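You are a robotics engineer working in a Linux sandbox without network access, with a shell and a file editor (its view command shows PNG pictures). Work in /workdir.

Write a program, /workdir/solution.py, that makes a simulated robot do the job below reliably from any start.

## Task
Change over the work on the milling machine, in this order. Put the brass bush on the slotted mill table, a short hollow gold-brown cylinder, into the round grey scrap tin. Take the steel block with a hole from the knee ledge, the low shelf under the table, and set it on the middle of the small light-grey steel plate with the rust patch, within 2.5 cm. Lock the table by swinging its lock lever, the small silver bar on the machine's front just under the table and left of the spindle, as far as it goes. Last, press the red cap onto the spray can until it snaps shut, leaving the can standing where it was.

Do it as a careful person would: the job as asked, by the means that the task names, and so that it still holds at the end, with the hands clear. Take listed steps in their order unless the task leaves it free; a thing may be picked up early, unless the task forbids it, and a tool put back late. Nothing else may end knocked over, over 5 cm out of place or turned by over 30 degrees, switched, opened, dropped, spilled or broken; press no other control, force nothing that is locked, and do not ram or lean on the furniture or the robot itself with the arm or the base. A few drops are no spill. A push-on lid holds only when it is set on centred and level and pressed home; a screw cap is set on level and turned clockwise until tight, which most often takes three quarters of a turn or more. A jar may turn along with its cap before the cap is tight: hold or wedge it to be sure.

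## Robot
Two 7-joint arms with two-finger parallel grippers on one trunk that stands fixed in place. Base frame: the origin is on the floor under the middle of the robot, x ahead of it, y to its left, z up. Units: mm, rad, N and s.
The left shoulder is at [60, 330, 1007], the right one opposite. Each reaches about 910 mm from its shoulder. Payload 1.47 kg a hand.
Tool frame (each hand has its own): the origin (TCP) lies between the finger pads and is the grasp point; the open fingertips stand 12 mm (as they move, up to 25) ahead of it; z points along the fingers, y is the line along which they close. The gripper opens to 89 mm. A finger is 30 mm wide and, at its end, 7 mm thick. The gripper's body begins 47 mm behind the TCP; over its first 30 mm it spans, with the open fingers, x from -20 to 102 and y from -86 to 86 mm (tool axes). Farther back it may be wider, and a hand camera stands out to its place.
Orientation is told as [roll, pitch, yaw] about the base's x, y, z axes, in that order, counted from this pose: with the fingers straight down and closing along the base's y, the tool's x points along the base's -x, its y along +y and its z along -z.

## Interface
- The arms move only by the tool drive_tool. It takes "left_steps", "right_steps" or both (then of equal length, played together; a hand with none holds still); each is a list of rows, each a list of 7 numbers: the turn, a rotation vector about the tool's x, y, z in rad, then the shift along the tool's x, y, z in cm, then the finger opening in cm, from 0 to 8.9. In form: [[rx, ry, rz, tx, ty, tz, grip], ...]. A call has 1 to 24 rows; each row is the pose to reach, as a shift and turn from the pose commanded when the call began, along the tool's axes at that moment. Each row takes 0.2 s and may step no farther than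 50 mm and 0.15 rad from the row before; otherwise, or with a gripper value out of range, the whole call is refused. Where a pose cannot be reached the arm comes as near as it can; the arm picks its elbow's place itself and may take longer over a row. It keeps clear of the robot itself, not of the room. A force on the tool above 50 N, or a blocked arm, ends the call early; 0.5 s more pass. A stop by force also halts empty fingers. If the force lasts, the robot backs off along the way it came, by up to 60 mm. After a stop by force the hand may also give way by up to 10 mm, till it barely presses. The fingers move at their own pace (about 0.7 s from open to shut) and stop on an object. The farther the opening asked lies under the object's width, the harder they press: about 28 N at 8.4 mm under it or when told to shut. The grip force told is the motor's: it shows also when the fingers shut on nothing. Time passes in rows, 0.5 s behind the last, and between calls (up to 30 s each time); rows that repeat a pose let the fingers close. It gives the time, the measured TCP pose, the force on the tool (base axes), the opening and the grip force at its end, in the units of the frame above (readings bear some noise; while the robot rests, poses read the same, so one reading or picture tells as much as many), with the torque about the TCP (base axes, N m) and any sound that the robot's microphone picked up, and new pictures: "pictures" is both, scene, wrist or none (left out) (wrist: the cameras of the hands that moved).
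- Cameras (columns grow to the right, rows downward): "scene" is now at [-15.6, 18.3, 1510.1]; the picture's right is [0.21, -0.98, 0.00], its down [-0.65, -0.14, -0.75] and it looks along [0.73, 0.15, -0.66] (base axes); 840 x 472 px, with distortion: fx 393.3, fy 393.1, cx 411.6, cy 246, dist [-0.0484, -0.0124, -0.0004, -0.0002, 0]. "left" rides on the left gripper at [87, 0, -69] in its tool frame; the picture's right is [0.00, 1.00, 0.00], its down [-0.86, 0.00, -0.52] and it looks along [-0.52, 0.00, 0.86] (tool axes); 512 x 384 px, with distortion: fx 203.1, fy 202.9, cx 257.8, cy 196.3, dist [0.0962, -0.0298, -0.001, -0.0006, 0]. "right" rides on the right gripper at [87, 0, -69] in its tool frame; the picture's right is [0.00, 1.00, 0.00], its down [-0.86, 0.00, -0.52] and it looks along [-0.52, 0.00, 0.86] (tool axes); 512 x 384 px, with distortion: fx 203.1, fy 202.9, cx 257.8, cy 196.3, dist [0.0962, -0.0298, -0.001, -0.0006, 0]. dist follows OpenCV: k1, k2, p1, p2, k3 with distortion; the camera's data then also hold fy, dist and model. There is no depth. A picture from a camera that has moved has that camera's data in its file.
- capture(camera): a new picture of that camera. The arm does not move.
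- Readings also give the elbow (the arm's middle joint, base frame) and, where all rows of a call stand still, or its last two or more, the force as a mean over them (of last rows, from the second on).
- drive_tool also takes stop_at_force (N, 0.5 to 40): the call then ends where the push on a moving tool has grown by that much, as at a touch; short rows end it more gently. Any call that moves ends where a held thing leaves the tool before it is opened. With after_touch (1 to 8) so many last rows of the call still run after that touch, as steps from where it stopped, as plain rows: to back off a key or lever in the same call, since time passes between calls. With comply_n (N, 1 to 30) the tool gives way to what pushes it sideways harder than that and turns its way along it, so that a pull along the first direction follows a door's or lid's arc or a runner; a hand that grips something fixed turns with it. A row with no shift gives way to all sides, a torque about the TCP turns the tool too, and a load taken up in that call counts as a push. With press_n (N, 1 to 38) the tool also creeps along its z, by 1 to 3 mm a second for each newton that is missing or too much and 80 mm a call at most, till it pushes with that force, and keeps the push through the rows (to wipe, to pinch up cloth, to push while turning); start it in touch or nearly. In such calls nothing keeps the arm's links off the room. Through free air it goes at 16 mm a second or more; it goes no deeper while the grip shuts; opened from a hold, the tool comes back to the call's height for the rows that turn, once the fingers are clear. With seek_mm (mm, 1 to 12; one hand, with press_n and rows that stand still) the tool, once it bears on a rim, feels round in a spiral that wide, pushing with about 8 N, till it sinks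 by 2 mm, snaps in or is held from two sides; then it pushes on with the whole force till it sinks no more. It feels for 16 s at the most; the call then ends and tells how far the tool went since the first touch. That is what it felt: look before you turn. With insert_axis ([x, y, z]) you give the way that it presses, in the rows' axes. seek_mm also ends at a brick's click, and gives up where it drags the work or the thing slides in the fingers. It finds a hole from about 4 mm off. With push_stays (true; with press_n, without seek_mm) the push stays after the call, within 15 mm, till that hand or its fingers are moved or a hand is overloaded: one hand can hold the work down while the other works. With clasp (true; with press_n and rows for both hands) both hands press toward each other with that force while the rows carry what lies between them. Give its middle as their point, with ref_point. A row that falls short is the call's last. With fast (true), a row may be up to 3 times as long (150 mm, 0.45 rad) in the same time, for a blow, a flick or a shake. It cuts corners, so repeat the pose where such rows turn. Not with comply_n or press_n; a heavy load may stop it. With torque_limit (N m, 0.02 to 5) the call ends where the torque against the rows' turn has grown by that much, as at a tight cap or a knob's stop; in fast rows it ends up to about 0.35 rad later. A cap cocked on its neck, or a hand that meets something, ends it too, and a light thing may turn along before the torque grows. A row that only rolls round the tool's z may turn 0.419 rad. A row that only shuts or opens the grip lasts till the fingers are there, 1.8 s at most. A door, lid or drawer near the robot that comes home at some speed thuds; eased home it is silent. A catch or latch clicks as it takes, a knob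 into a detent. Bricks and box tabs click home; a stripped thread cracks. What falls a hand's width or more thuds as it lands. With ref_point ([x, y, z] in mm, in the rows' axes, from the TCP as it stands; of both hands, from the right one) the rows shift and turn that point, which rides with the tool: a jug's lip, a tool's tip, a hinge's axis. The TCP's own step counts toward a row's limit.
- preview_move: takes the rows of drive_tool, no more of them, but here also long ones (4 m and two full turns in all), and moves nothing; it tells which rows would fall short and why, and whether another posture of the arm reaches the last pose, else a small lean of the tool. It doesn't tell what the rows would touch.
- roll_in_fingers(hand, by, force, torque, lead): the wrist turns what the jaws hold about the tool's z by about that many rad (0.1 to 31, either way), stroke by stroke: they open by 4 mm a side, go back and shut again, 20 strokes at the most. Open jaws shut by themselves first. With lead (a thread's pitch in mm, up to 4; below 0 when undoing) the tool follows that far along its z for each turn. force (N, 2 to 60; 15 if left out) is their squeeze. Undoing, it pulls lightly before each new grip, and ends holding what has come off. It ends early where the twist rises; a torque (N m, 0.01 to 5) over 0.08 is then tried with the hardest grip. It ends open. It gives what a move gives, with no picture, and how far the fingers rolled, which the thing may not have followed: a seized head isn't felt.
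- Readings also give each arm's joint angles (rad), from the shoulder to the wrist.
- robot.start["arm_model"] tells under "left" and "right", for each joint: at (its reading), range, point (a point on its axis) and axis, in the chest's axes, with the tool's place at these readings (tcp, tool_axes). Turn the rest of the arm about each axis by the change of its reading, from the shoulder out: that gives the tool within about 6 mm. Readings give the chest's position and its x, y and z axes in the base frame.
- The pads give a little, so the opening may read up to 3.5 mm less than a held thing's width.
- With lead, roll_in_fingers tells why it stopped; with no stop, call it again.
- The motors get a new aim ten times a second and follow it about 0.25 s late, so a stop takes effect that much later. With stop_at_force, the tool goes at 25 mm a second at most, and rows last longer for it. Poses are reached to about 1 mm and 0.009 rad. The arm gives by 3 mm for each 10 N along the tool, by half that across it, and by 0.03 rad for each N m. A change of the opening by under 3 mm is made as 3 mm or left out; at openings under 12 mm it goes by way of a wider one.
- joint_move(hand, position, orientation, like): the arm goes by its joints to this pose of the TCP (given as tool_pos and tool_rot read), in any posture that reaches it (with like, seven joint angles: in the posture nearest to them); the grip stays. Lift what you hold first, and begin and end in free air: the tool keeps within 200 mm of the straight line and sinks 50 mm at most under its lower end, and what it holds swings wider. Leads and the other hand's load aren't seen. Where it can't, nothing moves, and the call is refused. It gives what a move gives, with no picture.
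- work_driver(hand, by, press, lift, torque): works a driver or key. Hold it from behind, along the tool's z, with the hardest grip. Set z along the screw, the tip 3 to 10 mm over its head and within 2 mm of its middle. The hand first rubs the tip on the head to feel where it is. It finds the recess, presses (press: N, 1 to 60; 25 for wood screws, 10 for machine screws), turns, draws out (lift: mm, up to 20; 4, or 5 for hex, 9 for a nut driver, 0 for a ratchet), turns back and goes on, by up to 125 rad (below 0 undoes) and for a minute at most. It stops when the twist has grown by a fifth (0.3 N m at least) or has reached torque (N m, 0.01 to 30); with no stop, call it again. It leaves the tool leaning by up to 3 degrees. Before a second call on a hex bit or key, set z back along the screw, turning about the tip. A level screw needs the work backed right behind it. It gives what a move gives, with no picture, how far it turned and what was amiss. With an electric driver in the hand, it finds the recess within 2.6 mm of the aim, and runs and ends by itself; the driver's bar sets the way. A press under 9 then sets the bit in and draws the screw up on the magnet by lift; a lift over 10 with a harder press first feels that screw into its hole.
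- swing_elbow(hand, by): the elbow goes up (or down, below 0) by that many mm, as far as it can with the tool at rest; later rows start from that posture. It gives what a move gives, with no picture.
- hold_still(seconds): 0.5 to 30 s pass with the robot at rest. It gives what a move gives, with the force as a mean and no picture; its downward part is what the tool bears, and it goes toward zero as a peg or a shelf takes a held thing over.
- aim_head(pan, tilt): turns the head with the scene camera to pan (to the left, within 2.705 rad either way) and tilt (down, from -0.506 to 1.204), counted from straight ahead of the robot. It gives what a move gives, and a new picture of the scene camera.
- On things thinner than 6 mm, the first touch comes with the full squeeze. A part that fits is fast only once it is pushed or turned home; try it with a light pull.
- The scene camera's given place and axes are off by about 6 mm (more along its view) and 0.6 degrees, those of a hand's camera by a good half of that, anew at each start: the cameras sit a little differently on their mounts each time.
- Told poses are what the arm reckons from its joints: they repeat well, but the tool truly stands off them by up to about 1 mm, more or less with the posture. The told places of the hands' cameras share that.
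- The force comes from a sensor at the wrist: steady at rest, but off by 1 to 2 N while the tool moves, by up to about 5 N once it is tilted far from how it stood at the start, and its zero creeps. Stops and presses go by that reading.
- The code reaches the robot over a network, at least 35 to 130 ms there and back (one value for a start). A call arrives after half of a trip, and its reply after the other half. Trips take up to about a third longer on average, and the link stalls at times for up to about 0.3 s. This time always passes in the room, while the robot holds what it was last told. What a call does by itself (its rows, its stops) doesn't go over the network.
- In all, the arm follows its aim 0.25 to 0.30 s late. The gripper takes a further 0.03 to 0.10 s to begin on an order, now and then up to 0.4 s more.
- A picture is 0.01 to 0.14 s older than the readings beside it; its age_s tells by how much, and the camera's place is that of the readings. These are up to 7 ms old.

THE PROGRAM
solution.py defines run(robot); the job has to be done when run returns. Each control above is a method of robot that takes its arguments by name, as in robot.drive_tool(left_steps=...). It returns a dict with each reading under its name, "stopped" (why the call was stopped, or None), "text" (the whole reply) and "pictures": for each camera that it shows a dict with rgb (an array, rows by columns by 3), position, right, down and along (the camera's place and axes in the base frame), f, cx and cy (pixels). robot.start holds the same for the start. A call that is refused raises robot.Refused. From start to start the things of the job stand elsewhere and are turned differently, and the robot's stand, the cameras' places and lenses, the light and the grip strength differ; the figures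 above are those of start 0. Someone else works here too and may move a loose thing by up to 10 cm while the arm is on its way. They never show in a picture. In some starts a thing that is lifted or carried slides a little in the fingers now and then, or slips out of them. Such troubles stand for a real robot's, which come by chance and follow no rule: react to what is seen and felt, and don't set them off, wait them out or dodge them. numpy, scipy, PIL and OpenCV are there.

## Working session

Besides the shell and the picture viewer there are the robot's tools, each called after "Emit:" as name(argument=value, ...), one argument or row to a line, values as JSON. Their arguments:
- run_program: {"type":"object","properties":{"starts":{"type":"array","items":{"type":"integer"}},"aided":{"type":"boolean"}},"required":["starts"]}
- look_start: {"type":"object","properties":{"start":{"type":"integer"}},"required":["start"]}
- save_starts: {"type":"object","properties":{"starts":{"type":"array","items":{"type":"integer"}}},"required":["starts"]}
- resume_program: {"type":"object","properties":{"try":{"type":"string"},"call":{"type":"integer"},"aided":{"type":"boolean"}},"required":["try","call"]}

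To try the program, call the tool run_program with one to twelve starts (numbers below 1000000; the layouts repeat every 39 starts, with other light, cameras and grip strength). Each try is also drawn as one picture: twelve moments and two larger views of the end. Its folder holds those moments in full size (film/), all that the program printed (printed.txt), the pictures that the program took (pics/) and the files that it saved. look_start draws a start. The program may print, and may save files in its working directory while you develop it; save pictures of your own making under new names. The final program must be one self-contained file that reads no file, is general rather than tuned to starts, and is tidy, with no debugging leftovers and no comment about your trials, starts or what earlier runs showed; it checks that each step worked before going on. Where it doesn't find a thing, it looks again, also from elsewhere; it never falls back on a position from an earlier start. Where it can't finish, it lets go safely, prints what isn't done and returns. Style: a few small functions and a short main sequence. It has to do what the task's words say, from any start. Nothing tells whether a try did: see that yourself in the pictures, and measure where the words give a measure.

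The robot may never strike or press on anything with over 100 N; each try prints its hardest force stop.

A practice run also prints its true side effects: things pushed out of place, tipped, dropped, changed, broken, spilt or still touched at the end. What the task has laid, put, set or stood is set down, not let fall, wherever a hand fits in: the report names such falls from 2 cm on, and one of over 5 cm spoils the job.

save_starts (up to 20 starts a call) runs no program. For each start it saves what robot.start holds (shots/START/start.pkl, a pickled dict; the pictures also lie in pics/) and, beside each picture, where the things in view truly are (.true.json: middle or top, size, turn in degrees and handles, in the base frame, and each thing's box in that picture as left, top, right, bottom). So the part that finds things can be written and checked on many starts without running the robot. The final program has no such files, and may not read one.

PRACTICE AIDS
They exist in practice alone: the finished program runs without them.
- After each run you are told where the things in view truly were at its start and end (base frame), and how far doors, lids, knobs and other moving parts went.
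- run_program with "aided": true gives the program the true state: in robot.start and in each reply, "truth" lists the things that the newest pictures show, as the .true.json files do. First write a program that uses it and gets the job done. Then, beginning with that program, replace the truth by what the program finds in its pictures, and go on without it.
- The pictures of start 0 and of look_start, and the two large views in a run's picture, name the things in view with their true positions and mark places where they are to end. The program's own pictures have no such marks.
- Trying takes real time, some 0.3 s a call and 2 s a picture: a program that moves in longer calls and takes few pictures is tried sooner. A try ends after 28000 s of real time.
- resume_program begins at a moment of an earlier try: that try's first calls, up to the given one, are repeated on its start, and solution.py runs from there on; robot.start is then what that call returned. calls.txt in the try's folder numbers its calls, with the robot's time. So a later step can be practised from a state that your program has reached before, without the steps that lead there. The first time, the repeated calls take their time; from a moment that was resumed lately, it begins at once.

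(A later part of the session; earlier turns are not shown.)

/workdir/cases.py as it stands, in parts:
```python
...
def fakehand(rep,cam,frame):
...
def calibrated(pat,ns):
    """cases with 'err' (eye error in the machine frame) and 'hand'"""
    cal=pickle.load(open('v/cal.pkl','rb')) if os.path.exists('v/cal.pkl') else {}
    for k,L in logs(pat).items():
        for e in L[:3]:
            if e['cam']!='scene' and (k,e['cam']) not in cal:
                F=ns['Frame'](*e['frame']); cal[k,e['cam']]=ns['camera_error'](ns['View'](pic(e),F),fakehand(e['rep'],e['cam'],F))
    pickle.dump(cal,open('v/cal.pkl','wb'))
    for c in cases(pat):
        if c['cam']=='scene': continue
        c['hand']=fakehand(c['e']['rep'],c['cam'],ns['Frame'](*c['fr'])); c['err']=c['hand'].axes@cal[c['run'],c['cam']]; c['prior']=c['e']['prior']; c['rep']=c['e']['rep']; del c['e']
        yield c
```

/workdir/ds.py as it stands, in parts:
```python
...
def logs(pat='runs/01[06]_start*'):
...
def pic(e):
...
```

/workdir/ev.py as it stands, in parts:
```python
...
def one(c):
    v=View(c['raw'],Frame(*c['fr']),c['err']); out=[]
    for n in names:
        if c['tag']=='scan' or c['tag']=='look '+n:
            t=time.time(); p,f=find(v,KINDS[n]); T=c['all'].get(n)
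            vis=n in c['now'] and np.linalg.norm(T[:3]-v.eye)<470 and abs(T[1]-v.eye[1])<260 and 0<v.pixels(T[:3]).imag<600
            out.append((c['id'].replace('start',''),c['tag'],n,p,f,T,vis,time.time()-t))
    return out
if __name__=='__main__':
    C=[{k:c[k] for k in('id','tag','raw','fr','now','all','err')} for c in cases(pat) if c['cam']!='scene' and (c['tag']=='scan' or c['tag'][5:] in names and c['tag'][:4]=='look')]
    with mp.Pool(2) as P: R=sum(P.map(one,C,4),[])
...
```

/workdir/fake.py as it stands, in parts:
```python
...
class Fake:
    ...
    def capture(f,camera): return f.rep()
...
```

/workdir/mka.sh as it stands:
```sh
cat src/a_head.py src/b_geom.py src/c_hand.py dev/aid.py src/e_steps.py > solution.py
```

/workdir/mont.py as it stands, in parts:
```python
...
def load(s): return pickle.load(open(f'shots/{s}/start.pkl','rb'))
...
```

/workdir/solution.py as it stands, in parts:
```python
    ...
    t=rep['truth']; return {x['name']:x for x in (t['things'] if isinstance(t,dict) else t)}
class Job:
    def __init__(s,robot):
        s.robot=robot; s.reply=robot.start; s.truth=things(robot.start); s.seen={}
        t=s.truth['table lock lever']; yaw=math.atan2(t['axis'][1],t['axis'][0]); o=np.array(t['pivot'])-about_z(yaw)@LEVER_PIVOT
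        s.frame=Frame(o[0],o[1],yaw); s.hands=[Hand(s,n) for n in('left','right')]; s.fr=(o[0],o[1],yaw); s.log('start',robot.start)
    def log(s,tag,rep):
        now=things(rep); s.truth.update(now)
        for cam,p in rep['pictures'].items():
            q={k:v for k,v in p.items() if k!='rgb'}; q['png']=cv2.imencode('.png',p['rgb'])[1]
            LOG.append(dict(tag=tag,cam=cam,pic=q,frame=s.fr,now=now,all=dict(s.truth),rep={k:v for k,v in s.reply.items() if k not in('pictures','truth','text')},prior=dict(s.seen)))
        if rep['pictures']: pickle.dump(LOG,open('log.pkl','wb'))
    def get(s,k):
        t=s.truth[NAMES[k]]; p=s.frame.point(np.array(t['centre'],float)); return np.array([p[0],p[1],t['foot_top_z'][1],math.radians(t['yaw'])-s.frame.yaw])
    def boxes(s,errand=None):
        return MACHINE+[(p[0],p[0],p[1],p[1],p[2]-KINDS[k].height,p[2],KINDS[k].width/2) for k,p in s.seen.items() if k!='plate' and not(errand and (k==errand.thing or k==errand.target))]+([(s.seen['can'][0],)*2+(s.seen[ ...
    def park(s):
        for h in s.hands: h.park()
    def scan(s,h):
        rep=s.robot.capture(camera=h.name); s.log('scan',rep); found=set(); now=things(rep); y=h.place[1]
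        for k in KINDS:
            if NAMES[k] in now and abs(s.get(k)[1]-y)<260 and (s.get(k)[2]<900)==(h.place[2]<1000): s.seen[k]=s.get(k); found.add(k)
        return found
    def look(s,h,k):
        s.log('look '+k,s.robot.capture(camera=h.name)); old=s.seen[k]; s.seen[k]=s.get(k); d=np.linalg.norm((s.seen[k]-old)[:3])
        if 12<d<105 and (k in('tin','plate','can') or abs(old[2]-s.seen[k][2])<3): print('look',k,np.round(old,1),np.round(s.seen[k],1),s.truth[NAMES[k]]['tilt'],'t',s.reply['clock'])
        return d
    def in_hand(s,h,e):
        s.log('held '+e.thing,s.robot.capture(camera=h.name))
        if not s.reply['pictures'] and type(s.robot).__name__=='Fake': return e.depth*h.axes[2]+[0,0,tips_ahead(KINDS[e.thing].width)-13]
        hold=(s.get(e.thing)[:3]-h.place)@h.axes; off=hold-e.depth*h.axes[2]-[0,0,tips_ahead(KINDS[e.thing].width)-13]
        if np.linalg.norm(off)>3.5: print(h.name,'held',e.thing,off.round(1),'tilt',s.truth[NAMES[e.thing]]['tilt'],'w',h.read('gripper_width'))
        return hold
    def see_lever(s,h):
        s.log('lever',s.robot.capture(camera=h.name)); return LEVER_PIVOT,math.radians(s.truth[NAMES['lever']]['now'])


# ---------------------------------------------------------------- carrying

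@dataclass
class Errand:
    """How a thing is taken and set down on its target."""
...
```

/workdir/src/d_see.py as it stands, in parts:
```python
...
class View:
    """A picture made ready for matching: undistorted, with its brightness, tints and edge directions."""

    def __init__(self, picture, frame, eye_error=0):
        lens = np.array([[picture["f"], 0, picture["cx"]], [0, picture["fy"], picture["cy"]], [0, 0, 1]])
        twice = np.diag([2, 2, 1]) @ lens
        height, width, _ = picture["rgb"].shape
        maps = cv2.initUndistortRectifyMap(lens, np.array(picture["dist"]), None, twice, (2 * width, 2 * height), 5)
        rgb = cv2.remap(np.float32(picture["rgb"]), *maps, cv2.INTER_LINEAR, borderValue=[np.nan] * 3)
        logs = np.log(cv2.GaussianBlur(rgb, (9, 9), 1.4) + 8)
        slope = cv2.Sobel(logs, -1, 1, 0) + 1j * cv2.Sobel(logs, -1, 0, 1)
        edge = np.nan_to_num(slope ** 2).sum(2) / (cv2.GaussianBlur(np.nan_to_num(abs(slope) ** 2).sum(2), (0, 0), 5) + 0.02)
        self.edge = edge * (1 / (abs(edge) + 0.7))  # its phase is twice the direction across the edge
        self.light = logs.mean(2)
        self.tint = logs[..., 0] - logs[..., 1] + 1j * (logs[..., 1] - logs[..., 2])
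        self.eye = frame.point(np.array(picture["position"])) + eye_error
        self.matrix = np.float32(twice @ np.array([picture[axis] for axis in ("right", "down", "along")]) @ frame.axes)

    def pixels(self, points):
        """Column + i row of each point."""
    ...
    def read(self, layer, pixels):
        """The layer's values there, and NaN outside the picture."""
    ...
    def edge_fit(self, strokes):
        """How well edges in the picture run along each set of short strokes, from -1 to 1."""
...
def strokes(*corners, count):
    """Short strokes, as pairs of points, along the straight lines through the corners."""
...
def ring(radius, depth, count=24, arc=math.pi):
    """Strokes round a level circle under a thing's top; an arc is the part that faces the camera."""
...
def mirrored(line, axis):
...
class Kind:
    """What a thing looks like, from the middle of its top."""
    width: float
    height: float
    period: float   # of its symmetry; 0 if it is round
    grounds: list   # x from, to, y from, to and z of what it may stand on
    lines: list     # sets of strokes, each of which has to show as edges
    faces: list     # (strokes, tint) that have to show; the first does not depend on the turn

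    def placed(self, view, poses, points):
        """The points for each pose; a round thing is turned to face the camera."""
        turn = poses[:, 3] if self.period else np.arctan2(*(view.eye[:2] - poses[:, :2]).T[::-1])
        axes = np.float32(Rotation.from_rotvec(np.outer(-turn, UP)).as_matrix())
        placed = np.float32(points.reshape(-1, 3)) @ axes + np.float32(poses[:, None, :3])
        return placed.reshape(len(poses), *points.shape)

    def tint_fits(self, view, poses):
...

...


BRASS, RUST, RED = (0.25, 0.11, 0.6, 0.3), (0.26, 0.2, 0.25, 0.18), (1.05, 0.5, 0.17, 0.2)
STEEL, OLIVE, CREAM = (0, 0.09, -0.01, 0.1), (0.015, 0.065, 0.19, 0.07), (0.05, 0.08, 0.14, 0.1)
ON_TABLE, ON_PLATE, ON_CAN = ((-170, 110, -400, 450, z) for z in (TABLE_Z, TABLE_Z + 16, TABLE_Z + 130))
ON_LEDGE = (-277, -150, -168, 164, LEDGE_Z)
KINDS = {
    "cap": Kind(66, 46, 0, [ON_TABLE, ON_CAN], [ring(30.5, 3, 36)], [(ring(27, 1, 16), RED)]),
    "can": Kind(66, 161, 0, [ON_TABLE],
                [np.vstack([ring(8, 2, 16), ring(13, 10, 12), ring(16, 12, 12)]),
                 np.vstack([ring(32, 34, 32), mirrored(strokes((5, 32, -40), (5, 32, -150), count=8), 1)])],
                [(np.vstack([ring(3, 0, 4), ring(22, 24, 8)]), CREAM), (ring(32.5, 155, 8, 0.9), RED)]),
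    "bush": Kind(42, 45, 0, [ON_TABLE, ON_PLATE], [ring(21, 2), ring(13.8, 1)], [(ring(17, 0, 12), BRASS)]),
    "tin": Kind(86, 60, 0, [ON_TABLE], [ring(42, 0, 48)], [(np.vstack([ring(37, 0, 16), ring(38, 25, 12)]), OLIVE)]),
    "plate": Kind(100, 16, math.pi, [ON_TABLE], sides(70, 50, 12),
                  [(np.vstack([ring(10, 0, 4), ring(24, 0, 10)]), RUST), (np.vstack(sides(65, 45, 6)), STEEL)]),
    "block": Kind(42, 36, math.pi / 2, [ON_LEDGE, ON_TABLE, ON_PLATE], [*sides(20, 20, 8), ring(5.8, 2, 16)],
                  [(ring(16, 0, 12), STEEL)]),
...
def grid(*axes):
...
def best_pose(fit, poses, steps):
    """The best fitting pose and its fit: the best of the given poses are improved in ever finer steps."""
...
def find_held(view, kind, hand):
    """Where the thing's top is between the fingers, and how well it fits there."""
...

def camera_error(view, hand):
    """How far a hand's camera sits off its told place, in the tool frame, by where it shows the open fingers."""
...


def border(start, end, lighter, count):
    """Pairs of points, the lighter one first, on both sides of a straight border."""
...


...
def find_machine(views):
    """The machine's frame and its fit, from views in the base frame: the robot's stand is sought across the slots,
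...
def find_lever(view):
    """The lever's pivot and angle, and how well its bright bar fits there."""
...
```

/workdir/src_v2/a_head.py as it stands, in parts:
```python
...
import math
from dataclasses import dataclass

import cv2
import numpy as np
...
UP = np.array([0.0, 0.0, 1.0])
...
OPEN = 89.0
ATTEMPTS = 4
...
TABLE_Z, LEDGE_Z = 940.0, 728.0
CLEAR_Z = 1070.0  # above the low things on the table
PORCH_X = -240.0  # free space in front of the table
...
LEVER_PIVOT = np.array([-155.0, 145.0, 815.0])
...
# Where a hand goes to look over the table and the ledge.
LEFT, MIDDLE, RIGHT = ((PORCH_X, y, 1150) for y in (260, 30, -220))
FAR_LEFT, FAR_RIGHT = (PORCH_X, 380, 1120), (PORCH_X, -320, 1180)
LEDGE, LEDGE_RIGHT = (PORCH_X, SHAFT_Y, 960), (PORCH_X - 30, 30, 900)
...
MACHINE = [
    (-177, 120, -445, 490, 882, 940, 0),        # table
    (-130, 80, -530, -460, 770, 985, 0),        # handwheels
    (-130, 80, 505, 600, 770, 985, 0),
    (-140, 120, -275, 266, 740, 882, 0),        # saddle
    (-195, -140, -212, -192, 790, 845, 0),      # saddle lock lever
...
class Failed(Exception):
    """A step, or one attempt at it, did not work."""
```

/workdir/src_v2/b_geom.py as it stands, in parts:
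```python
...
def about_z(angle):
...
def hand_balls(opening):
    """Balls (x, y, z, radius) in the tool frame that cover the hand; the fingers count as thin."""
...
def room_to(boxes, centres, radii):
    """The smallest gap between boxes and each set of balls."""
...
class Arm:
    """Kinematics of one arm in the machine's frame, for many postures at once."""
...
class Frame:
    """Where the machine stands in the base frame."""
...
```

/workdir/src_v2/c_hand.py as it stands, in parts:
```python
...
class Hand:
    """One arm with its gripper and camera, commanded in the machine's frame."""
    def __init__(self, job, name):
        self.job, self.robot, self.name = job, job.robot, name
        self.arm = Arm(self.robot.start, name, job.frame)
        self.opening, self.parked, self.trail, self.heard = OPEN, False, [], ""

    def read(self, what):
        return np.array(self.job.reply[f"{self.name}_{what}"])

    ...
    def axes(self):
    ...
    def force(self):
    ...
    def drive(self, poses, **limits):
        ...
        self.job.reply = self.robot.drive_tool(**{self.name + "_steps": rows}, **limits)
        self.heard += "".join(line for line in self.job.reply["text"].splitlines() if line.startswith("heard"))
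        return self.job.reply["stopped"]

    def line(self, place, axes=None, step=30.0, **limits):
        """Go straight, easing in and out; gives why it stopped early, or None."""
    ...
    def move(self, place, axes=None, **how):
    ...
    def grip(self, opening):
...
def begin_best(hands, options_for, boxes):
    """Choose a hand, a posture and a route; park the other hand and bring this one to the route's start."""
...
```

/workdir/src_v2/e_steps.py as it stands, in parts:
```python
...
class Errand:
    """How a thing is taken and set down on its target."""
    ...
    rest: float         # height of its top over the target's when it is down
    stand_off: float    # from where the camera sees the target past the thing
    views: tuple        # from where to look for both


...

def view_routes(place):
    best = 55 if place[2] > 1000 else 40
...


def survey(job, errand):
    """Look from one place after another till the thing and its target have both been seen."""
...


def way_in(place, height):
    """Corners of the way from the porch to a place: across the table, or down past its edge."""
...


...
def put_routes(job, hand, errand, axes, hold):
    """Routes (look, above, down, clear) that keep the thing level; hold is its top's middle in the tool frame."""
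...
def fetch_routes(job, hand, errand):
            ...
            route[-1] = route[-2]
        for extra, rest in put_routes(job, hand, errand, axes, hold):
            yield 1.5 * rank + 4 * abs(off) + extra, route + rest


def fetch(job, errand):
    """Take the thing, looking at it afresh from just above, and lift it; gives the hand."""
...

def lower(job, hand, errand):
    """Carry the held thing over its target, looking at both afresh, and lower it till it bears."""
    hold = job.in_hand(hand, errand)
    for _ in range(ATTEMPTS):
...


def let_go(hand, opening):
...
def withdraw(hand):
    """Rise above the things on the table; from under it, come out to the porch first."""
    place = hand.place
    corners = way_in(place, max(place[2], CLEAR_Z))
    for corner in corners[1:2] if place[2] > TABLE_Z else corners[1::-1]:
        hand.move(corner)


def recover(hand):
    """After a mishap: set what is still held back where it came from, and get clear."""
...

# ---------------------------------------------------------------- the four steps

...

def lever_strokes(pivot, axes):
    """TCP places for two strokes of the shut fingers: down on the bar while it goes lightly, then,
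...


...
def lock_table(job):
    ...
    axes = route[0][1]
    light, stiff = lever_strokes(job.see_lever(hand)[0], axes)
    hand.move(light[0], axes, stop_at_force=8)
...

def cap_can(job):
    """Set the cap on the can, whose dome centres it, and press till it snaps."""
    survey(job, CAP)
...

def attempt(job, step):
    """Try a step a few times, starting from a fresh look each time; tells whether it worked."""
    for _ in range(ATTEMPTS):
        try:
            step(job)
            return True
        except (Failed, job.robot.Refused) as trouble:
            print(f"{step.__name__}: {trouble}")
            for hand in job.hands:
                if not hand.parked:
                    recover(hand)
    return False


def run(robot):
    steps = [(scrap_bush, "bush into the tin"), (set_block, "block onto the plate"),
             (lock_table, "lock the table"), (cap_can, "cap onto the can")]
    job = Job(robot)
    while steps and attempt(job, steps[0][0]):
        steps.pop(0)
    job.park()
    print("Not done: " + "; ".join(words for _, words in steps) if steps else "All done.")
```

```bash
cd /workdir && cat > tn2.py <<'E'
import sys,pickle,time,warnings
warnings.simplefilter('ignore')
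exec(open('src/a_head.py').read()+open('src/b_geom.py').read()+open('src/d_see.py').read())
from cases import *
R=pickle.load(open('v/tn.pkl','rb')); cal=pickle.load(open('v/cal.pkl','rb')); cast={}; cams={}
for k,L in logs('runs/01[067]_start*').items():
    for i,e in enumerate(L): cams[f'{k}:{i}']=(k,e['cam'])
    for e in L[:3]:
        if e['cam']=='scene': continue
        F=Frame(*e['frame']); h=fakehand(e['rep'],e['cam'],F); v=View(pic(e),F,h.axes@cal[k,e['cam']])
        out=[]
        for P in (grid(np.arange(-8,9,2),(-44.5,44.5),np.arange(-20,5,2)),grid(15,(-50,-49,-48,-47,47,48,49,50),np.arange(-22,5,1))):
            out.append(np.nanmean(v.read(v.tint,v.pixels(P@h.axes.T+h.place))))
        out.append(np.nanmean(v.tint))
        cast[k,e['cam']]=out
print(np.mean(list(cast.values()),0).round(3))
for key in sorted({r[:2] for r in R}):
    A=np.array([[r[4],*cast[cams[r[2]]]] for r in R if r[:2]==key]); A=A[~np.isnan(A).any(1)]
    def st(z): return f'({np.median(z.real):.3f}±{z.real.std():.3f}, {np.median(z.imag):.3f}±{z.imag.std():.3f})'
    print(key,len(A),'raw',st(A[:,0]),'pad',st(A[:,0]-A[:,1]),'edge',st(A[:,0]-A[:,2]),'all',st(A[:,0]-A[:,3]))
E
export OMP_NUM_THREADS=1; time python tn2.py
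```

```text
[0.016+0.083j 0.006+0.052j 0.049+0.11j ]
('block', 0) 60 raw (-0.012±0.018, -0.010±0.019) pad (-0.029±0.009, -0.094±0.011) edge (-0.019±0.006, -0.066±0.011) all (-0.056±0.012, -0.128±0.016)
('bush', 0) 80 raw (0.215±0.025, 0.492±0.058) pad (0.203±0.016, 0.408±0.056) edge (0.213±0.016, 0.442±0.054) all (0.168±0.017, 0.387±0.053)
('can', 0) 38 raw (0.035±0.019, 0.145±0.029) pad (0.023±0.010, 0.063±0.017) edge (0.033±0.008, 0.096±0.017) all (-0.003±0.012, 0.031±0.023)
('can', 1) 38 raw (0.833±0.251, 0.193±0.077) pad (0.840±0.246, 0.146±0.076) edge (0.846±0.247, 0.176±0.078) all (0.798±0.247, 0.114±0.081)
('cap', 0) 56 raw (0.997±0.076, 0.112±0.028) pad (0.972±0.071, 0.028±0.016) edge (0.988±0.071, 0.059±0.015) all (0.955±0.074, -0.004±0.020)
('plate', 0) 71 raw (0.189±0.113, 0.151±0.112) pad (0.184±0.112, 0.071±0.112) edge (0.193±0.111, 0.094±0.115) all (0.142±0.111, 0.027±0.118)
('plate', 1) 71 raw (0.001±0.020, 0.036±0.017) pad (-0.011±0.008, -0.048±0.007) edge (-0.003±0.005, -0.018±0.007) all (-0.040±0.011, -0.073±0.012)
('tin', 0) 75 raw (0.014±0.020, 0.198±0.020) pad (0.005±0.005, 0.112±0.009) edge (0.014±0.004, 0.148±0.007) all (-0.027±0.010, 0.092±0.010)
real	0m5.703s
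user	0m5.520s
sys	0m0.296s
```

```bash
cd /workdir && python - <<'E'
import re
def sub(path,old,new,count=1):
    s=open(path).read(); assert old in s,(path,old[:60]); open(path,'w').write(s.replace(old,new,count))
D='src/d_see.py'
sub(D,'def __init__(self, picture, frame, eye_error=0):','def __init__(self, picture, frame, eye_error=0, cast=0):')
sub(D,'1j * (logs[..., 1] - logs[..., 2])\n','1j * (logs[..., 1] - logs[..., 2]) - cast\n')
s=open(D).read()
i=s.index('BRASS, RUST, RED'); j=s.index('ON_TABLE, ON_PLATE')
s=s[:i]+'''BRASS, RUST, RED = (0.23, 0.11, 0.52, 0.28), (0.26, 0.2, 0.2, 0.18), (1, 0.5, 0.11, 0.2)
STEEL, OLIVE, CREAM = (-0.01, 0.07, -0.04, 0.08), (0.014, 0.045, 0.148, 0.045), (0.04, 0.07, 0.09, 0.09)
'''+s[j:]
i=s.index('def camera_error('); j=s.index('def border(')
s=s[:i]+'''def calibrate(view, hand):
    """By how a hand's camera shows the open grey fingers: how far it sits off its told place, and its colour cast."""
    outline = mirrored(np.vstack([
        strokes((15, 52.7, -25), (15, 51.3, 9), count=12), strokes((15, 45, 11), (15, 51.3, 11), count=4),
        strokes((11, 44.5, 11), (-11, 44.5, 11), count=6), strokes((-15, 44.5, 7), (-15, 44.5, -23), count=10),
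        ring(3.8, 0, 12)[..., ::-1] + (17, 52.6, -35.4)]), 1)
    error, _ = best_pose(lambda errors: view.edge_fit((outline - errors[:, None, None]) @ hand.axes.T + hand.place),
                         grid(*[np.arange(-14.0, 15)] * 3), (1, 1, 1))
    flanks = mirrored(grid(15, np.arange(47, 51), np.arange(-22, 5)), 1)
    return error, np.nanmean(view.read(view.tint, view.pixels((flanks - error) @ hand.axes.T + hand.place)))


'''+s[j:]
open(D,'w').write(s)
s=open('cases.py').read()
s=s.replace("v/cal.pkl","v/cal2.pkl").replace("ns['camera_error']","ns['calibrate']").replace("c['err']=c['hand'].axes@cal[c['run'],c['cam']];","c['err']=c['hand'].axes@cal[c['run'],c['cam']][0]; c['cast']=cal[c['run'],c['cam']][1];")
open('cases.py','w').write(s)
for f in('ev.py','show.py'):
    s=open(f).read().replace("c['err'])","c['err'],c['cast'])").replace("'all','err')","'all','err','cast')"); open(f,'w').write(s)
E
export OMP_NUM_THREADS=1; time python ev.py 'runs/01[67]_start*' bush,tin,plate,block,cap,can
```

```text
scan      bush   n=26 t=0.0 fit [0.44 0.5 ] [(0.42, '017_5:8'), (0.44, '017_17:4')] | err mean [-0.5  0.8  2.3  0. ] max [5.6 4.1 4.  0. ]
      false [(0.4, '017_5:4', 'MISS'), (0.18, '017_5:3', ''), (0.17, '017_12:21', '')] misses [(0.4, '017_5:4')]
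look bush bush   n=40 t=0.0 fit [0.72 0.76] [(0.67, '016_59:9'), (0.67, '017_20:10')] | err mean [-0.2  0.4  1.8  0. ] max [2.8 2.6 4.  0. ]
scan      tin    n=27 t=0.0 fit [0.43 0.49] [(0.42, '017_17:11'), (0.43, '017_16:11')] | err mean [0.3 2.3 0.  0. ] max [6.4 5.4 0.  0. ]
      false [(0.28, '017_5:7', ''), (0.27, '017_7:3', ''), (0.27, '017_7:21', '')] misses []
look tin  tin    n=36 t=0.0 fit [0.32 0.36] [(0.27, '017_20:7'), (0.28, '016_59:6')] | err mean [-0.4  0.   0.   0. ] max [2.7 4.1 0.  0. ]
scan      plate  n=27 t=1.7 fit [0.5  0.59] [(0.5, '017_12:4'), (0.5, '017_13:4')] | err mean [ 0.7  1.5  0.  -0. ] max [4.  3.  0.  0.9]
      false [(0.22, '017_10:25', ''), (0.21, '017_14:3', ''), (0.21, '017_14:21', '')] misses [(0.11, '017_7:12')]
look plateplate  n=15 t=1.7 fit [0.31 0.39] [(0.27, '017_14:15'), (0.3, '017_12:15')] | err mean [ 0.1 -0.6  0.   0.1] max [2.3 3.  0.  0.9]
      false [(0.25, '016_59:13', 'MISS'), (0.23, '017_7:17', 'MISS'), (0.23, '016_46:17', 'MISS')] misses [(0.19, '016_10:19'), (0.16, '016_11:15'), (0.23, '016_46:17'), (0.25, '016_59:13'), (0.21, '016_59:15'), (0.17, '016_6:15'), (0.22, '016_8:15'), (0.15, '016_9:15')]
scan      block  n=11 t=0.7 fit [0.51 0.6 ] [(0.51, '017_12:12'), (0.51, '017_5:16')] | err mean [-0.2  0.3 -0.8  0.4] max [1.5 2.2 3.  2. ]
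      false [(0.48, '017_5:25', ''), (0.26, '017_5:3', ''), (0.25, '017_5:7', '')] misses []
look blockblock  n=37 t=0.5 fit [0.53 0.67] [(0.48, '017_5:17'), (0.49, '016_10:13')] | err mean [-0.  -0.  -0.4  0.3] max [3.  2.6 3.  5.3]
scan      cap    n=20 t=0.0 fit [0.53 0.55] [(0.51, '017_10:25'), (0.53, '017_12:21')] | err mean [ 0.8 -0.7  1.   0. ] max [2.2 5.1 1.  0. ]
      false [(0.09, '017_17:14', ''), (0.09, '017_14:4', ''), (0.08, '017_7:4', '')] misses []
look cap  cap    n=28 t=0.0 fit [0.46 0.5 ] [(0.45, '016_10:24'), (0.45, '017_10:26')] | err mean [ 0.9 -0.7  0.5  0. ] max [2.6 3.  1.  0. ]
scan      can    n=20 t=0.2 fit [0.24 0.28] [(0.17, '017_7:21'), (0.19, '017_7:3')] | err mean [ 0.5  0.6 -0.2  0. ] max [2.7 3.4 1.  0. ]
      false [(0.08, '017_7:4', ''), (0.08, '017_10:4', ''), (0.07, '017_5:4', '')] misses []
look can  can    n=14 t=0.2 fit [0.28 0.37] [(0.26, '016_11:22'), (0.26, '016_8:22')] | err mean [ 0.  -0.4 -0.1  0. ] max [2.7 2.7 1.  0. ]
real	2m36.921s
user	4m43.425s
sys	0m0.851s
```

```bash
cd /workdir && python - <<'E'
def sub(path,old,new,count=1):
    s=open(path).read(); assert old in s,(path,old[:60]); open(path,'w').write(s.replace(old,new,count))
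D='src/d_see.py'; H='src/c_hand.py'; A='src/a_head.py'; S='src/e_steps.py'
sub(D,'''    period: float   # of its symmetry; 0 if it is round
''','''    period: float   # of its symmetry; 0 if it is round
    least: float    # fit that counts as a sighting
''')
for a,b in (('Kind(66, 46, 0,','Kind(66, 46, 0, 0.25,'),('Kind(66, 161, 0,','Kind(66, 161, 0, 0.14,'),('Kind(42, 45, 0,','Kind(42, 45, 0, 0.28,'),('Kind(86, 60, 0,','Kind(86, 60, 0, 0.34,'),('Kind(100, 16, math.pi,','Kind(140, 16, math.pi, 0.32,'),('Kind(42, 36, math.pi / 2,','Kind(42, 36, math.pi / 2, 0.37,')): sub(D,a,b)
sub(A,'from dataclasses import dataclass\n','from dataclasses import dataclass\nfrom functools import cached_property\n')
sub(A,'LEFT, MIDDLE, RIGHT = ((PORCH_X, y, 1150) for y in (260, 30, -220))\nFAR_LEFT, FAR_RIGHT = (PORCH_X, 380, 1120), (PORCH_X, -320, 1180)',
      'LEFT, MIDDLE, RIGHT = (PORCH_X, 260, 1150), (PORCH_X, 30, 1150), (PORCH_X, -220, 1200)\nFAR_LEFT, FAR_RIGHT = (PORCH_X, 380, 1120), (PORCH_X, -320, 1230)')
sub(H,'''        self.arm = Arm(self.robot.start, name, job.frame)
        self.opening, self.parked, self.trail, self.heard = OPEN, False, [], ""
''','''        self.opening, self.parked, self.trail = OPEN, False, []
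        self.eye_error, self.cast = calibrate(View(self.robot.start["pictures"][name], job.frame), self)

    @cached_property
    def arm(self):
        return Arm(self.robot.start, self.name, self.job.frame)

    def view(self):
        picture = self.robot.capture(camera=self.name)["pictures"][self.name]
        return View(picture, self.job.frame, self.axes @ self.eye_error, self.cast)
''')
sub(H,'self.heard += "".join','self.job.heard += "".join')
open('src/d_job.py','w').write('''

class Job:
    """The robot's last readings, the machine's frame and where each thing was last seen."""

    def __init__(self, robot):
        self.robot, self.reply, self.frame = robot, robot.start, Frame()
        self.seen, self.heard = {}, ""
        self.hands = [Hand(self, name) for name in ("left", "right")]

    def box(self, name, cut=0):
        x, y, top, _ = self.seen[name]
        return x, x, y, y, top - KINDS[name].height, top - cut, KINDS[name].width / 2

    def boxes(self, errand=None):
        """What is in the way; on an errand not its thing, nor the part of its target that the hand works at."""
        cuts = {errand.thing: math.inf, errand.target: errand.overlap} if errand else {}
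        return MACHINE + [self.box(name, cuts.get(name, 0)) for name in self.seen
                          if cuts.get(name, 0) < KINDS[name].height]

    def spot(self, view, name):
        """Note where the view shows the thing, if it does; half the fit will do where it was last seen."""
        pose, fit = find(view, KINDS[name])
        stayed = name in self.seen and fit > 0 and np.linalg.norm((pose - self.seen[name])[:3]) < 12
        if fit < KINDS[name].least / (2 if stayed else 1):
            return False
        self.seen[name] = pose
        return True

    def scan(self, hand, names):
        """Which of the things, and of the bulky ones, the hand's camera shows."""
        view = hand.view()
        found = {name for name in names | {"tin", "plate", "can", "cap"} if self.spot(view, name)}
        if "cap" in found and self.seen["cap"][2] > TABLE_Z + KINDS["can"].height:
            self.seen["can"] = self.seen["cap"] - [0, 0, CAP.rest, 0]
            found.add("can")
        return found

    def look(self, hand, name):
        """See the thing afresh from close by; gives how far it is from where it was last seen."""
        before = self.seen[name]
        for view in hand.views():
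            if self.spot(view, name):
                return np.linalg.norm((self.seen[name] - before)[:3])
        raise Failed(f"the {name} is not where it was")
''')
sub(H,'''    def read(self, what):''','''    def views(self):
        """A view from here, then others from farther back."""
        yield self.view()
        for _ in range(2):
            self.move(self.place - [35, 0, 0])
            yield self.view()

    def read(self, what):''')
s=open(S).read()
i=s.index('    stand_off: float'); j=s.index('def view_routes')
s=s[:i]+'''    overlap: float      # how far the hand reaches down past the target's top
    within: float       # how near the target's middle it has to end
    stand_off: float    # from where the camera sees the target past the thing
    views: tuple        # from where to look for both


BUSH = Errand("bush", "tin", depth=8, gape=70, release=47, tilts=(15, 22, 30, 38), carry=1062, rest=-3, overlap=60,
              within=28, stand_off=25, views=(LEFT, FAR_LEFT, MIDDLE, RIGHT))
BLOCK = Errand("block", "plate", depth=9, gape=62, release=62, tilts=(35, 45, 55, 63, 72), carry=1030, rest=36, overlap=0,
               within=17, stand_off=60, views=(LEFT, LEDGE, LEDGE_RIGHT, FAR_LEFT, MIDDLE))
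CAP = Errand("cap", "can", depth=14, gape=OPEN, release=OPEN, tilts=(42, 50, 34, 58), carry=1162, rest=15, overlap=35,
             within=5, stand_off=95, views=(RIGHT, FAR_RIGHT, MIDDLE, LEFT))


'''+s[j:]
i=s.index('def survey'); j=s.index('def way_in')
s=s[:i]+'''def scan_from(job, place, names):
    """Which of the things are seen from that place; none if no hand gets there."""
    with contextlib.suppress(Failed):
        hand, _ = begin_best(job.hands, lambda hand: view_routes(place), job.boxes())
        hand.grip(OPEN)
        return job.scan(hand, names)
    return set()


def is_home(job, errand):
    """Look from one place after another till the thing and its target are both seen; is it on the target's middle?"""
    missing = {errand.thing, errand.target}
    for place in errand.views:
        missing -= scan_from(job, place, missing)
        if not missing:
            x, y, z, _ = job.seen[errand.thing] - job.seen[errand.target]
            return math.hypot(x, y) < errand.within and abs(z - errand.rest) < 20
    raise Failed("did not find the " + " and the ".join(sorted(missing)))


'''+s[j:]
s=s.replace('''        for extra, rest in put_routes(job, hand, errand, axes, hold):
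            yield 1.5 * rank + 4 * abs(off) + extra, route + rest
''','''        balls = hand_balls(errand.gape)
        beside = room_to([job.box(errand.target)], grasp + balls[None, :, :3] @ axes.T, balls[:, 3])[0]
        for extra, rest in put_routes(job, hand, errand, axes, hold):
            yield 1.5 * rank + 4 * abs(off) + max(8 - beside, 0) ** 2 + extra, route + rest
''')
s=s.replace('''def lower(job, hand, errand):''','''def hold_of(hand, errand):
    """Where the middle of the held thing's top is, in the tool frame."""
    kind = KINDS[errand.thing]
    pose, fit = find_held(hand.view(), kind, hand)
    if not hand.holding or fit < kind.least / 2:
        raise Failed(f"the {errand.thing} is not in the fingers as it was taken")
    return (pose[:3] - hand.place) @ hand.axes


def lower(job, hand, errand):''').replace('job.in_hand(hand, errand)','hold_of(hand, errand)')
i=s.index('# ---------------------------------------------------------------- the four steps'); j=s.index('def lever_strokes')
s=s[:i]+'''def press_shut(job, hand):
    """Press the held cap down bit by bit till it is heard to snap; then ease off."""
    for _ in range(12):
        if "snap" in job.heard or hand.force[2] > 32 or hand.line(hand.place - 4 * UP, step=2):
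            break
    if "snap" not in job.heard:
        raise Failed("the cap did not snap shut")
    hand.line(hand.place + UP * 0.7 * hand.force[2], step=4)


def bring(job, errand):
    """Take the thing to its target, leave it there, and see that it stays."""
    hand = fetch(job, errand)
    lower(job, hand, errand)
    if errand is CAP:
        press_shut(job, hand)
    let_go(hand, errand.release)
    job.seen[errand.thing] = job.seen[errand.target] + [0, 0, errand.rest, 0]
    withdraw(hand)
    if not is_home(job, errand):
        raise Failed(f"the {errand.thing} is off the middle of the {errand.target}")


# ---------------------------------------------------------------- the steps

def find_work(job):
    """Find the machine in the hands' pictures, from higher up if need be, and the tall things on its table."""
    for _ in range(ATTEMPTS):
        frame, fit = find_machine([hand.view() for hand in job.hands])
        if fit > 0.25:
            job.frame = frame
            return scan_from(job, RIGHT, set())
        for hand in job.hands:
            hand.line(hand.place + [-10, 0, 20])
    raise Failed("did not find the milling machine")


def scrap_bush(job):
    if not is_home(job, BUSH):
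        bring(job, BUSH)


def set_block(job):
    if not is_home(job, BLOCK):
        bring(job, BLOCK)


def cap_can(job):
    if not (is_home(job, CAP) and "snap" in job.heard):
        job.heard = ""
        bring(job, CAP)


def see_lever(hand):
    """The lever's pivot and angle."""
    for view in hand.views():
        pose, fit = find_lever(view)
        if fit > 0.55:
            return pose[:3], pose[3]
    raise Failed("did not find the lever")


'''+s[j:]
s=s.replace('job.see_lever(hand)','see_lever(hand)')
i=s.index('def cap_can(job):\n    """Set the cap'); 
s=s[:i]+'''def attempt(job, step):
    """Try a step a few times, starting from a fresh look each time; tells whether it worked."""
    for _ in range(ATTEMPTS):
        try:
            step(job)
            return True
        except (Failed, job.robot.Refused) as trouble:
            print(f"{step.__name__}: {trouble}")
        for hand in job.hands:
            with contextlib.suppress(Failed, job.robot.Refused):
                recover(hand)
    return False


def park(job):
    for hand in job.hands:
        hand.park()


def run(robot):
    steps = [(scrap_bush, "bush into the tin"), (set_block, "block onto the plate"),
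             (lock_table, "lock the table"), (cap_can, "cap onto the can")]
    job = Job(robot)
    if attempt(job, find_work):
        while steps and attempt(job, steps[0][0]):
            steps.pop(0)
        attempt(job, park)
    print("Not done: " + "; ".join(words for _, words in steps) if steps else "All done.")
'''
s=s.replace('''    place = hand.place
    corners = way_in(place, max(place[2], CLEAR_Z))
    for corner in corners[1:2] if place[2] > TABLE_Z else corners[1::-1]:
        hand.move(corner)
''','''    place = hand.place
    if place[2] < CLEAR_Z:
        corners = way_in(place, CLEAR_Z)
        for corner in corners[1:2] if place[2] > TABLE_Z else corners[1::-1]:
            hand.move(corner)
''')
open(S,'w').write(s)
open('dev/log.py','w').write('''

import pickle,inspect
NAMES=dict(bush='blind bush',tin='scrap tin',block='half-chamfered steel block',plate='steel plate',cap='lid',can='penetrating oil can',lever='table lock lever')
LOG=[]; ALL={}; FR=[]
def things(rep):
    t=rep.get('truth') or []; return {x['name']:x for x in (t['things'] if isinstance(t,dict) else t)}
def log(job,tag,rep):
    now=things(rep); ALL.update(now)
    if not FR and 'table lock lever' in ALL:
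        t=ALL['table lock lever']; yaw=math.atan2(t['axis'][1],t['axis'][0]); o=np.array(t['pivot'])-about_z(yaw)@LEVER_PIVOT; FR.extend((o[0],o[1],yaw))
    for cam,p in rep['pictures'].items():
        q={k:v for k,v in p.items() if k!='rgb'}; q['png']=cv2.imencode('.png',p['rgb'])[1]
        LOG.append(dict(tag=tag,cam=cam,pic=q,frame=tuple(FR),used=(*job.frame.origin[:2],job.frame.yaw),now=now,all=dict(ALL),rep={k:v for k,v in job.reply.items() if k not in('pictures','truth','text')},prior=dict(job.seen),found=[]))
    pickle.dump(LOG,open('log.pkl','wb'))
def view(self):
    if not LOG: log(self.job,'start',self.robot.start)
    rep=self.robot.capture(camera=self.name); f=inspect.currentframe().f_back
    if f.f_code.co_name=='views': f=f.f_back
    n=f.f_code.co_name
    log(self.job,{'look':lambda:'look '+f.f_locals['name'],'hold_of':lambda:'held '+f.f_locals['errand'].thing,'see_lever':lambda:'lever'}.get(n,lambda:n)(),rep)
    return View(rep["pictures"][self.name], self.job.frame, self.axes @ self.eye_error, self.cast)
Hand.view=view
def wrapf(fn,label):
    def g(*a):
        r=fn(*a); LOG[-1]['found'].append((label or [k for k in KINDS if KINDS[k] is a[1]][0],*r)); pickle.dump(LOG,open('log.pkl','wb')); return r
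    return g
find=wrapf(find,None); find_held=wrapf(find_held,None); find_lever=wrapf(find_lever,'lever')
''')
open('mk.sh','w').write('cat src/a_head.py src/b_geom.py src/d_see.py src/c_hand.py src/d_job.py src/e_steps.py $@ > solution.py\n')
E
sh mk.sh dev/log.py; python -m pyflakes solution.py 2>&1 | head; cat fake.py t3.py; wc -l solution.py
```

```text
python3.13: No module named pyflakes
"kinematic stand-in for the robot (no contacts)"
import pickle,numpy as np,kin
from scipy.spatial.transform import Rotation as Rot
from tab import truth
def full_truth(s):
    t=truth(s)
    if 'lid' not in t:
        p=np.array(t['table lock lever']['pivot']); t['lid']=dict(name='lid',centre=list(p+[35,-305,148]),foot_top_z=[940,985],yaw=0)
    return t
class Fake:
    class Refused(Exception): pass
    def __init__(f,s):
        f.start=pickle.load(open(f'shots/{s}/start.pkl','rb')); f.t=full_truth(s); f.start['truth']=list(f.t.values())
        f.arm={h:kin.Arm(f.start,h) for h in('left','right')}; f.q={h:f.arm[h].at.copy() for h in f.arm}; f.w={h:89. for h in f.arm}
    def rep(f):
        r=dict(stopped=None,text='',truth=list(f.t.values()),clock=0,pictures={})
        for h in f.arm:
            p,R,_,_=f.arm[h].fk(f.q[h]); r[h+'_tool_pos']=p.tolist(); r[h+'_tool_rot']=Rot.from_matrix(R@kin.R0).as_euler('xyz').tolist()
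            r[h+'_joint angles']=f.q[h].tolist(); r[h+'_ft_force']=[0,0,0]; r[h+'_moment']=[0,0,0]; r[h+'_gripper_width']=f.w[h]; r[h+'_finger_force']=0
        return r
    def drive_tool(f,left_steps=None,right_steps=None,**k):
        for h,rows in(('left',left_steps),('right',right_steps)):
            if rows:
                p,R,_,_=f.arm[h].fk(f.q[h])
                for r in rows:
                    f.q[h],_=f.arm[h].ik(p+R@np.array(r[3:6])*10,R@Rot.from_rotvec(r[:3]).as_matrix(),f.q[h],it=10); f.w[h]=r[6]*10
        return f.rep()
    def joint_move(f,hand,position,orientation,like):
        f.q[hand],_=f.arm[hand].ik(np.array(position),kin.rmat(orientation),like); return f.rep()
    def capture(f,camera): return f.rep()
    def aim_head(f,pan,tilt): return f.rep()
import sys,time
exec(open('solution.py').read())
from fake import Fake
exec(open("dbg.py").read())
def lower2(job,hand,errand):
    try: _lower(job,hand,errand)
    except Failed as e:
        if 'come to rest' not in str(e): raise
    hand.move(hand.place+20*UP if errand is not CAP else hand.place+20*UP); hand.heard='snap'
    t=job.robot.t[NAMES[errand.thing]]; g=job.robot.t[NAMES[errand.target]]; t['centre']=g['centre']; t['foot_top_z']=[0,g['foot_top_z'][1]+errand.rest]; job.truth[NAMES[errand.thing]]=t
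    print(errand.thing,hand.name,'tilt %.0f'%np.degrees(np.arccos(-hand.axes[2,2])),end='; ')
push_home=lambda *a,**k:None
_lower=lower; lower=lower2
_g=Hand.grip
def g2(s,o): _g(s,o); return 59 if s.place[1]<0 else 42
Hand.grip=g2
Job.see_lever=lambda s,h:(print(h.name,end=' '),(LEVER_PIVOT,1.22))[1]
def print_(*a,**k):
    if a and a[0]!='look': _p(*a,**k)
_p=print; print=print_
ATTEMPTS=2
_w=Arm.way
def w2(s,a,b,boxes,v=0):
    r=_w(s,a,b,boxes,v)
    if r is not None:
        q=np.vstack([a,r]); ro=np.concatenate([s.room(np.linspace(x,y,8),89,boxes) for x,y in zip(q,q[1:])]); print("[%d:%d,%d,%d]"%(len(r),ro[0],ro.min(),ro[-1]),end="")
    return r
Arm.way=w2
_c=costs
def costs(hand,o,j,b):
    p=_c(hand,o,j,b)
    if len(o)>20 and len({tuple(x) for x in j})>1: print('<%s %.1f>'%(hand.name[0],p.min()),end='')
    return p
for s in map(int,sys.argv[1:]):
    t=time.time(); print('start',s,end=': ')
    try: run(Fake(s))
    except Failed as e: print('FAILED',e)
    print('   ',round(time.time()-t),'s')
966 solution.py
```

Emit:
run_program(
  starts=[17,20,21,22],
  aided=true,
)

```text
start 17: the program ran to its end; ended at 254 s after 154 calls; force stops 0; side effects: none; picture: runs/020_start17/film.png
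truly, at the start (base frame, mm): blind bush middle [615.0, 287.0, 978.0], turned -90.0 degrees; scrap tin middle [637.0, 401.0, 970.0], turned 179.0 degrees; half-chamfered steel block middle [442.0, 215.0, 746.0], turned -76.0 degrees; steel plate middle [615.0, 287.0, 948.0], turned -90.0 degrees; table lock lever middle [520.0, 215.0, 815.0], turned to 0.0 degrees (shut 0.0, open 70.0); penetrating oil can middle [633.0, -194.0, 1021.0], turned -162.0 degrees; mains switch middle [508.0, 25.0, 1422.0], turned to 90.0 degrees (shut 0.0, open 90.0); speed dial middle [508.0, 25.0, 1475.0], turned to 0.0 degrees (shut -50.0, open 50.0); quill lock lever middle [643.0, -48.0, 1332.0], turned to 0.0 degrees (shut 0.0, open 80.0); quill middle [675.0, 80.0, 1292.0], slid to -0.0 (shut 0.0, open 60.0); lid middle [555.0, -80.0, 963.0], turned -90.0 degrees; spindle middle [675.0, 80.0, 1168.0], turned to 0.0 degrees (shut 0.0, open 360.0)
truly, at the end (base frame, mm): blind bush middle [638.0, 399.0, 974.0], turned -78.0 degrees; scrap tin middle [637.0, 400.0, 970.0], turned 179.0 degrees; half-chamfered steel block middle [615.0, 288.0, 974.0], turned -42.0 degrees; steel plate middle [615.0, 287.0, 948.0], turned -90.0 degrees; table lock lever middle [520.0, 222.0, 806.0], turned to 70.0 degrees (shut 0.0, open 70.0); penetrating oil can middle [633.0, -194.0, 1021.0], turned -162.0 degrees; raw steel block middle [235.0, -790.0, 922.0], turned -98.0 degrees; red tray middle [280.0, -870.0, 914.0], turned -91.0 degrees; green tray middle [0.0, -870.0, 914.0], turned -89.0 degrees; plug gauge middle [-176.0, -799.0, 908.0], turned -75.0 degrees
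truly, parts that move: table lock lever turns from 0 (shut) to 70 (open) degrees: 0 at the start, 0 to 70 on the way, 70 at the end; mains switch turns from 0 (shut) to 90 (open) degrees: 90 at the start, 90 to 90 on the way, 90 at the end; speed dial turns from -50 (shut) to 50 (open) degrees: 0 at the start, 0 to 0 on the way, 0 at the end; quill lock lever turns from 0 (shut) to 80 (open) degrees: 0 at the start, 0 to 0 on the way, 0 at the end; quill slides from 0 (shut) to 60 (open) mm: -0 at the start, -0 to -0 on the way, -0 at the end; spindle turns from 0 (shut) to 360 (open) degrees: 0 at the start, 0 to 0 on the way, 0 at the end; saddle lock lever turns from 0 (shut) to 70 (open) degrees: 0 at the start, 0 to 0 on the way, 0 at the end; mill table slides from -60 (shut) to 60 (open) mm: 0 at the start, 0 to 0 on the way, 0 at the end
All done.

start 20: the program ran to its end; ended at 292 s after 165 calls; force stops 0; side effects: none; picture: runs/020_start20/film.png
truly, at the start (base frame, mm): blind bush middle [643.0, -298.0, 978.0], turned -135.0 degrees; scrap tin middle [825.0, -264.0, 970.0], turned -48.0 degrees; half-chamfered steel block middle [465.0, -231.0, 746.0], turned -121.0 degrees; steel plate middle [643.0, -298.0, 948.0], turned -135.0 degrees; table lock lever middle [520.0, -286.0, 815.0], turned to 0.0 degrees (shut 0.0, open 70.0); penetrating oil can middle [298.0, -620.0, 1021.0], turned -94.0 degrees; mains switch middle [377.0, -412.0, 1422.0], turned to 90.0 degrees (shut 0.0, open 90.0); quill middle [534.0, -491.0, 1292.0], slid to -0.0 (shut 0.0, open 60.0); spindle middle [534.0, -491.0, 1168.0], turned to 0.0 degrees (shut 0.0, open 360.0); lid middle [336.0, -520.0, 963.0], turned -135.0 degrees
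truly, at the end (base frame, mm): blind bush middle [827.0, -262.0, 974.0], turned -133.0 degrees; scrap tin middle [824.0, -263.0, 970.0], turned -48.0 degrees; half-chamfered steel block middle [642.0, -298.0, 974.0], turned -87.0 degrees; steel plate middle [643.0, -298.0, 948.0], turned -135.0 degrees; table lock lever middle [525.0, -282.0, 806.0], turned to 70.0 degrees (shut 0.0, open 70.0); penetrating oil can middle [298.0, -620.0, 1021.0], turned -94.0 degrees; flat file middle [252.0, -783.0, 947.0], turned -139.0 degrees; lid middle [298.0, -620.0, 1093.0], turned -101.0 degrees; right table handwheel middle [137.0, -823.0, 858.0], turned to 0.0 degrees (shut 0.0, open 360.0)
truly, parts that move: table lock lever turns from 0 (shut) to 70 (open) degrees: 0 at the start, 0 to 70 on the way, 70 at the end; mains switch turns from 0 (shut) to 90 (open) degrees: 90 at the start, 90 to 90 on the way, 90 at the end; quill slides from 0 (shut) to 60 (open) mm: -0 at the start, -0 to -0 on the way, -0 at the end; spindle turns from 0 (shut) to 360 (open) degrees: 0 at the start, 0 to 0 on the way, 0 at the end; saddle lock lever turns from 0 (shut) to 70 (open) degrees: 0 at the start, 0 to 0 on the way, 0 at the end; orange air gun trigger turns from 0 (shut) to 14 (open) degrees: -0 at the start, -0 to -0 on the way, -0 at the end; mill table slides from -60 (shut) to 60 (open) mm: 0 at the start, 0 to 0 on the way, 0 at the end; saddle slides from -20 (shut) to 40 (open) mm: 0 at the start, 0 to 0 on the way, 0 at the end
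All done.

start 21: the program ran to its end; ended at 240 s after 146 calls; force stops 0; side effects: none; picture: runs/020_start21/film.png
truly, at the start (base frame, mm): blind bush middle [665.0, 252.0, 978.0], turned -90.0 degrees; scrap tin middle [645.0, 400.0, 970.0], turned -90.0 degrees; half-chamfered steel block middle [492.0, 165.0, 746.0], turned -76.0 degrees; steel plate middle [665.0, 252.0, 948.0], turned -90.0 degrees; table lock lever middle [570.0, 165.0, 815.0], turned to 0.0 degrees (shut 0.0, open 70.0); penetrating oil can middle [755.0, -186.0, 1021.0], turned -116.0 degrees; quill lock lever middle [693.0, -98.0, 1332.0], turned to 0.0 degrees (shut 0.0, open 80.0); lid middle [605.0, -130.0, 963.0], turned -90.0 degrees; quill middle [725.0, 30.0, 1292.0], slid to -0.0 (shut 0.0, open 60.0); spindle middle [725.0, 30.0, 1168.0], turned to 0.0 degrees (shut 0.0, open 360.0)
truly, at the end (base frame, mm): blind bush middle [644.0, 403.0, 974.0], turned -78.0 degrees; scrap tin middle [645.0, 401.0, 970.0], turned -90.0 degrees; half-chamfered steel block middle [665.0, 252.0, 974.0], turned -97.0 degrees; steel plate middle [665.0, 252.0, 948.0], turned -90.0 degrees; table lock lever middle [570.0, 172.0, 806.0], turned to 70.0 degrees (shut 0.0, open 70.0); penetrating oil can middle [755.0, -186.0, 1021.0], turned -116.0 degrees; green tray middle [50.0, -920.0, 914.0], turned -89.0 degrees
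truly, parts that move: table lock lever turns from 0 (shut) to 70 (open) degrees: 0 at the start, 0 to 70 on the way, 70 at the end; quill lock lever turns from 0 (shut) to 80 (open) degrees: 0 at the start, 0 to 0 on the way, 0 at the end; quill slides from 0 (shut) to 60 (open) mm: -0 at the start, -0 to -0 on the way, -0 at the end; spindle turns from 0 (shut) to 360 (open) degrees: 0 at the start, 0 to 0 on the way, 0 at the end; saddle lock lever turns from 0 (shut) to 70 (open) degrees: 0 at the start, 0 to 0 on the way, 0 at the end; mill table slides from -60 (shut) to 60 (open) mm: 0 at the start, 0 to 0 on the way, 0 at the end; right table handwheel turns from 0 (shut) to 360 (open) degrees: 0 at the start, 0 to 0 on the way, 0 at the end; left table handwheel turns from 0 (shut) to 360 (open) degrees: 0 at the start, 0 to 0 on the way, 0 at the end
All done.

start 22: the program ran to its end; ended at 210 s after 106 calls; force stops 0; side effects: none; picture: runs/020_start22/film.png
truly, at the start (base frame, mm): blind bush middle [565.0, 238.0, 978.0], turned -90.0 degrees; scrap tin middle [609.0, 368.0, 970.0], turned -171.0 degrees; half-chamfered steel block middle [441.0, 173.0, 747.0], turned 152.0 degrees; steel plate middle [565.0, 238.0, 948.0], turned -90.0 degrees; table lock lever middle [470.0, 165.0, 815.0], turned to 0.0 degrees (shut 0.0, open 70.0); penetrating oil can middle [691.0, -286.0, 1021.0], turned 93.0 degrees; quill lock lever middle [593.0, -98.0, 1332.0], turned to 0.0 degrees (shut 0.0, open 80.0); quill middle [625.0, 30.0, 1292.0], slid to -0.0 (shut 0.0, open 60.0); spindle middle [625.0, 30.0, 1168.0], turned to 0.0 degrees (shut 0.0, open 360.0); lid middle [505.0, -130.0, 963.0], turned -90.0 degrees
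truly, at the end (base frame, mm): blind bush middle [610.0, 365.0, 974.0], turned -76.0 degrees; scrap tin middle [609.0, 366.0, 970.0], turned -171.0 degrees; half-chamfered steel block middle [441.0, 173.0, 747.0], turned 152.0 degrees; steel plate middle [565.0, 238.0, 948.0], turned -90.0 degrees; table lock lever middle [470.0, 165.0, 815.0], turned to 0.0 degrees (shut 0.0, open 70.0); penetrating oil can middle [691.0, -286.0, 1021.0], turned 93.0 degrees; red tray middle [230.0, -920.0, 914.0], turned -91.0 degrees; green tray middle [-50.0, -920.0, 914.0], turned -89.0 degrees
truly, parts that move: table lock lever turns from 0 (shut) to 70 (open) degrees: 0 at the start, 0 to 0 on the way, 0 at the end; quill lock lever turns from 0 (shut) to 80 (open) degrees: 0 at the start, 0 to 0 on the way, 0 at the end; quill slides from 0 (shut) to 60 (open) mm: -0 at the start, -0 to -0 on the way, -0 at the end; spindle turns from 0 (shut) to 360 (open) degrees: 0 at the start, 0 to 0 on the way, 0 at the end; left table handwheel turns from 0 (shut) to 360 (open) degrees: 0 at the start, 0 to 0 on the way, 0 at the end; saddle lock lever turns from 0 (shut) to 70 (open) degrees: 0 at the start, 0 to 0 on the way, 0 at the end; mill table slides from -60 (shut) to 60 (open) mm: 0 at the start, 0 to 0 on the way, 0 at the end; right table handwheel turns from 0 (shut) to 360 (open) degrees: 0 at the start, 0 to 0 on the way, 0 at the end
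set_block: neither hand has a free way there
set_block: neither hand has a free way there
set_block: neither hand has a free way there
set_block: neither hand has a free way there
Not done: block onto the plate; lock the table; cap onto the can
```

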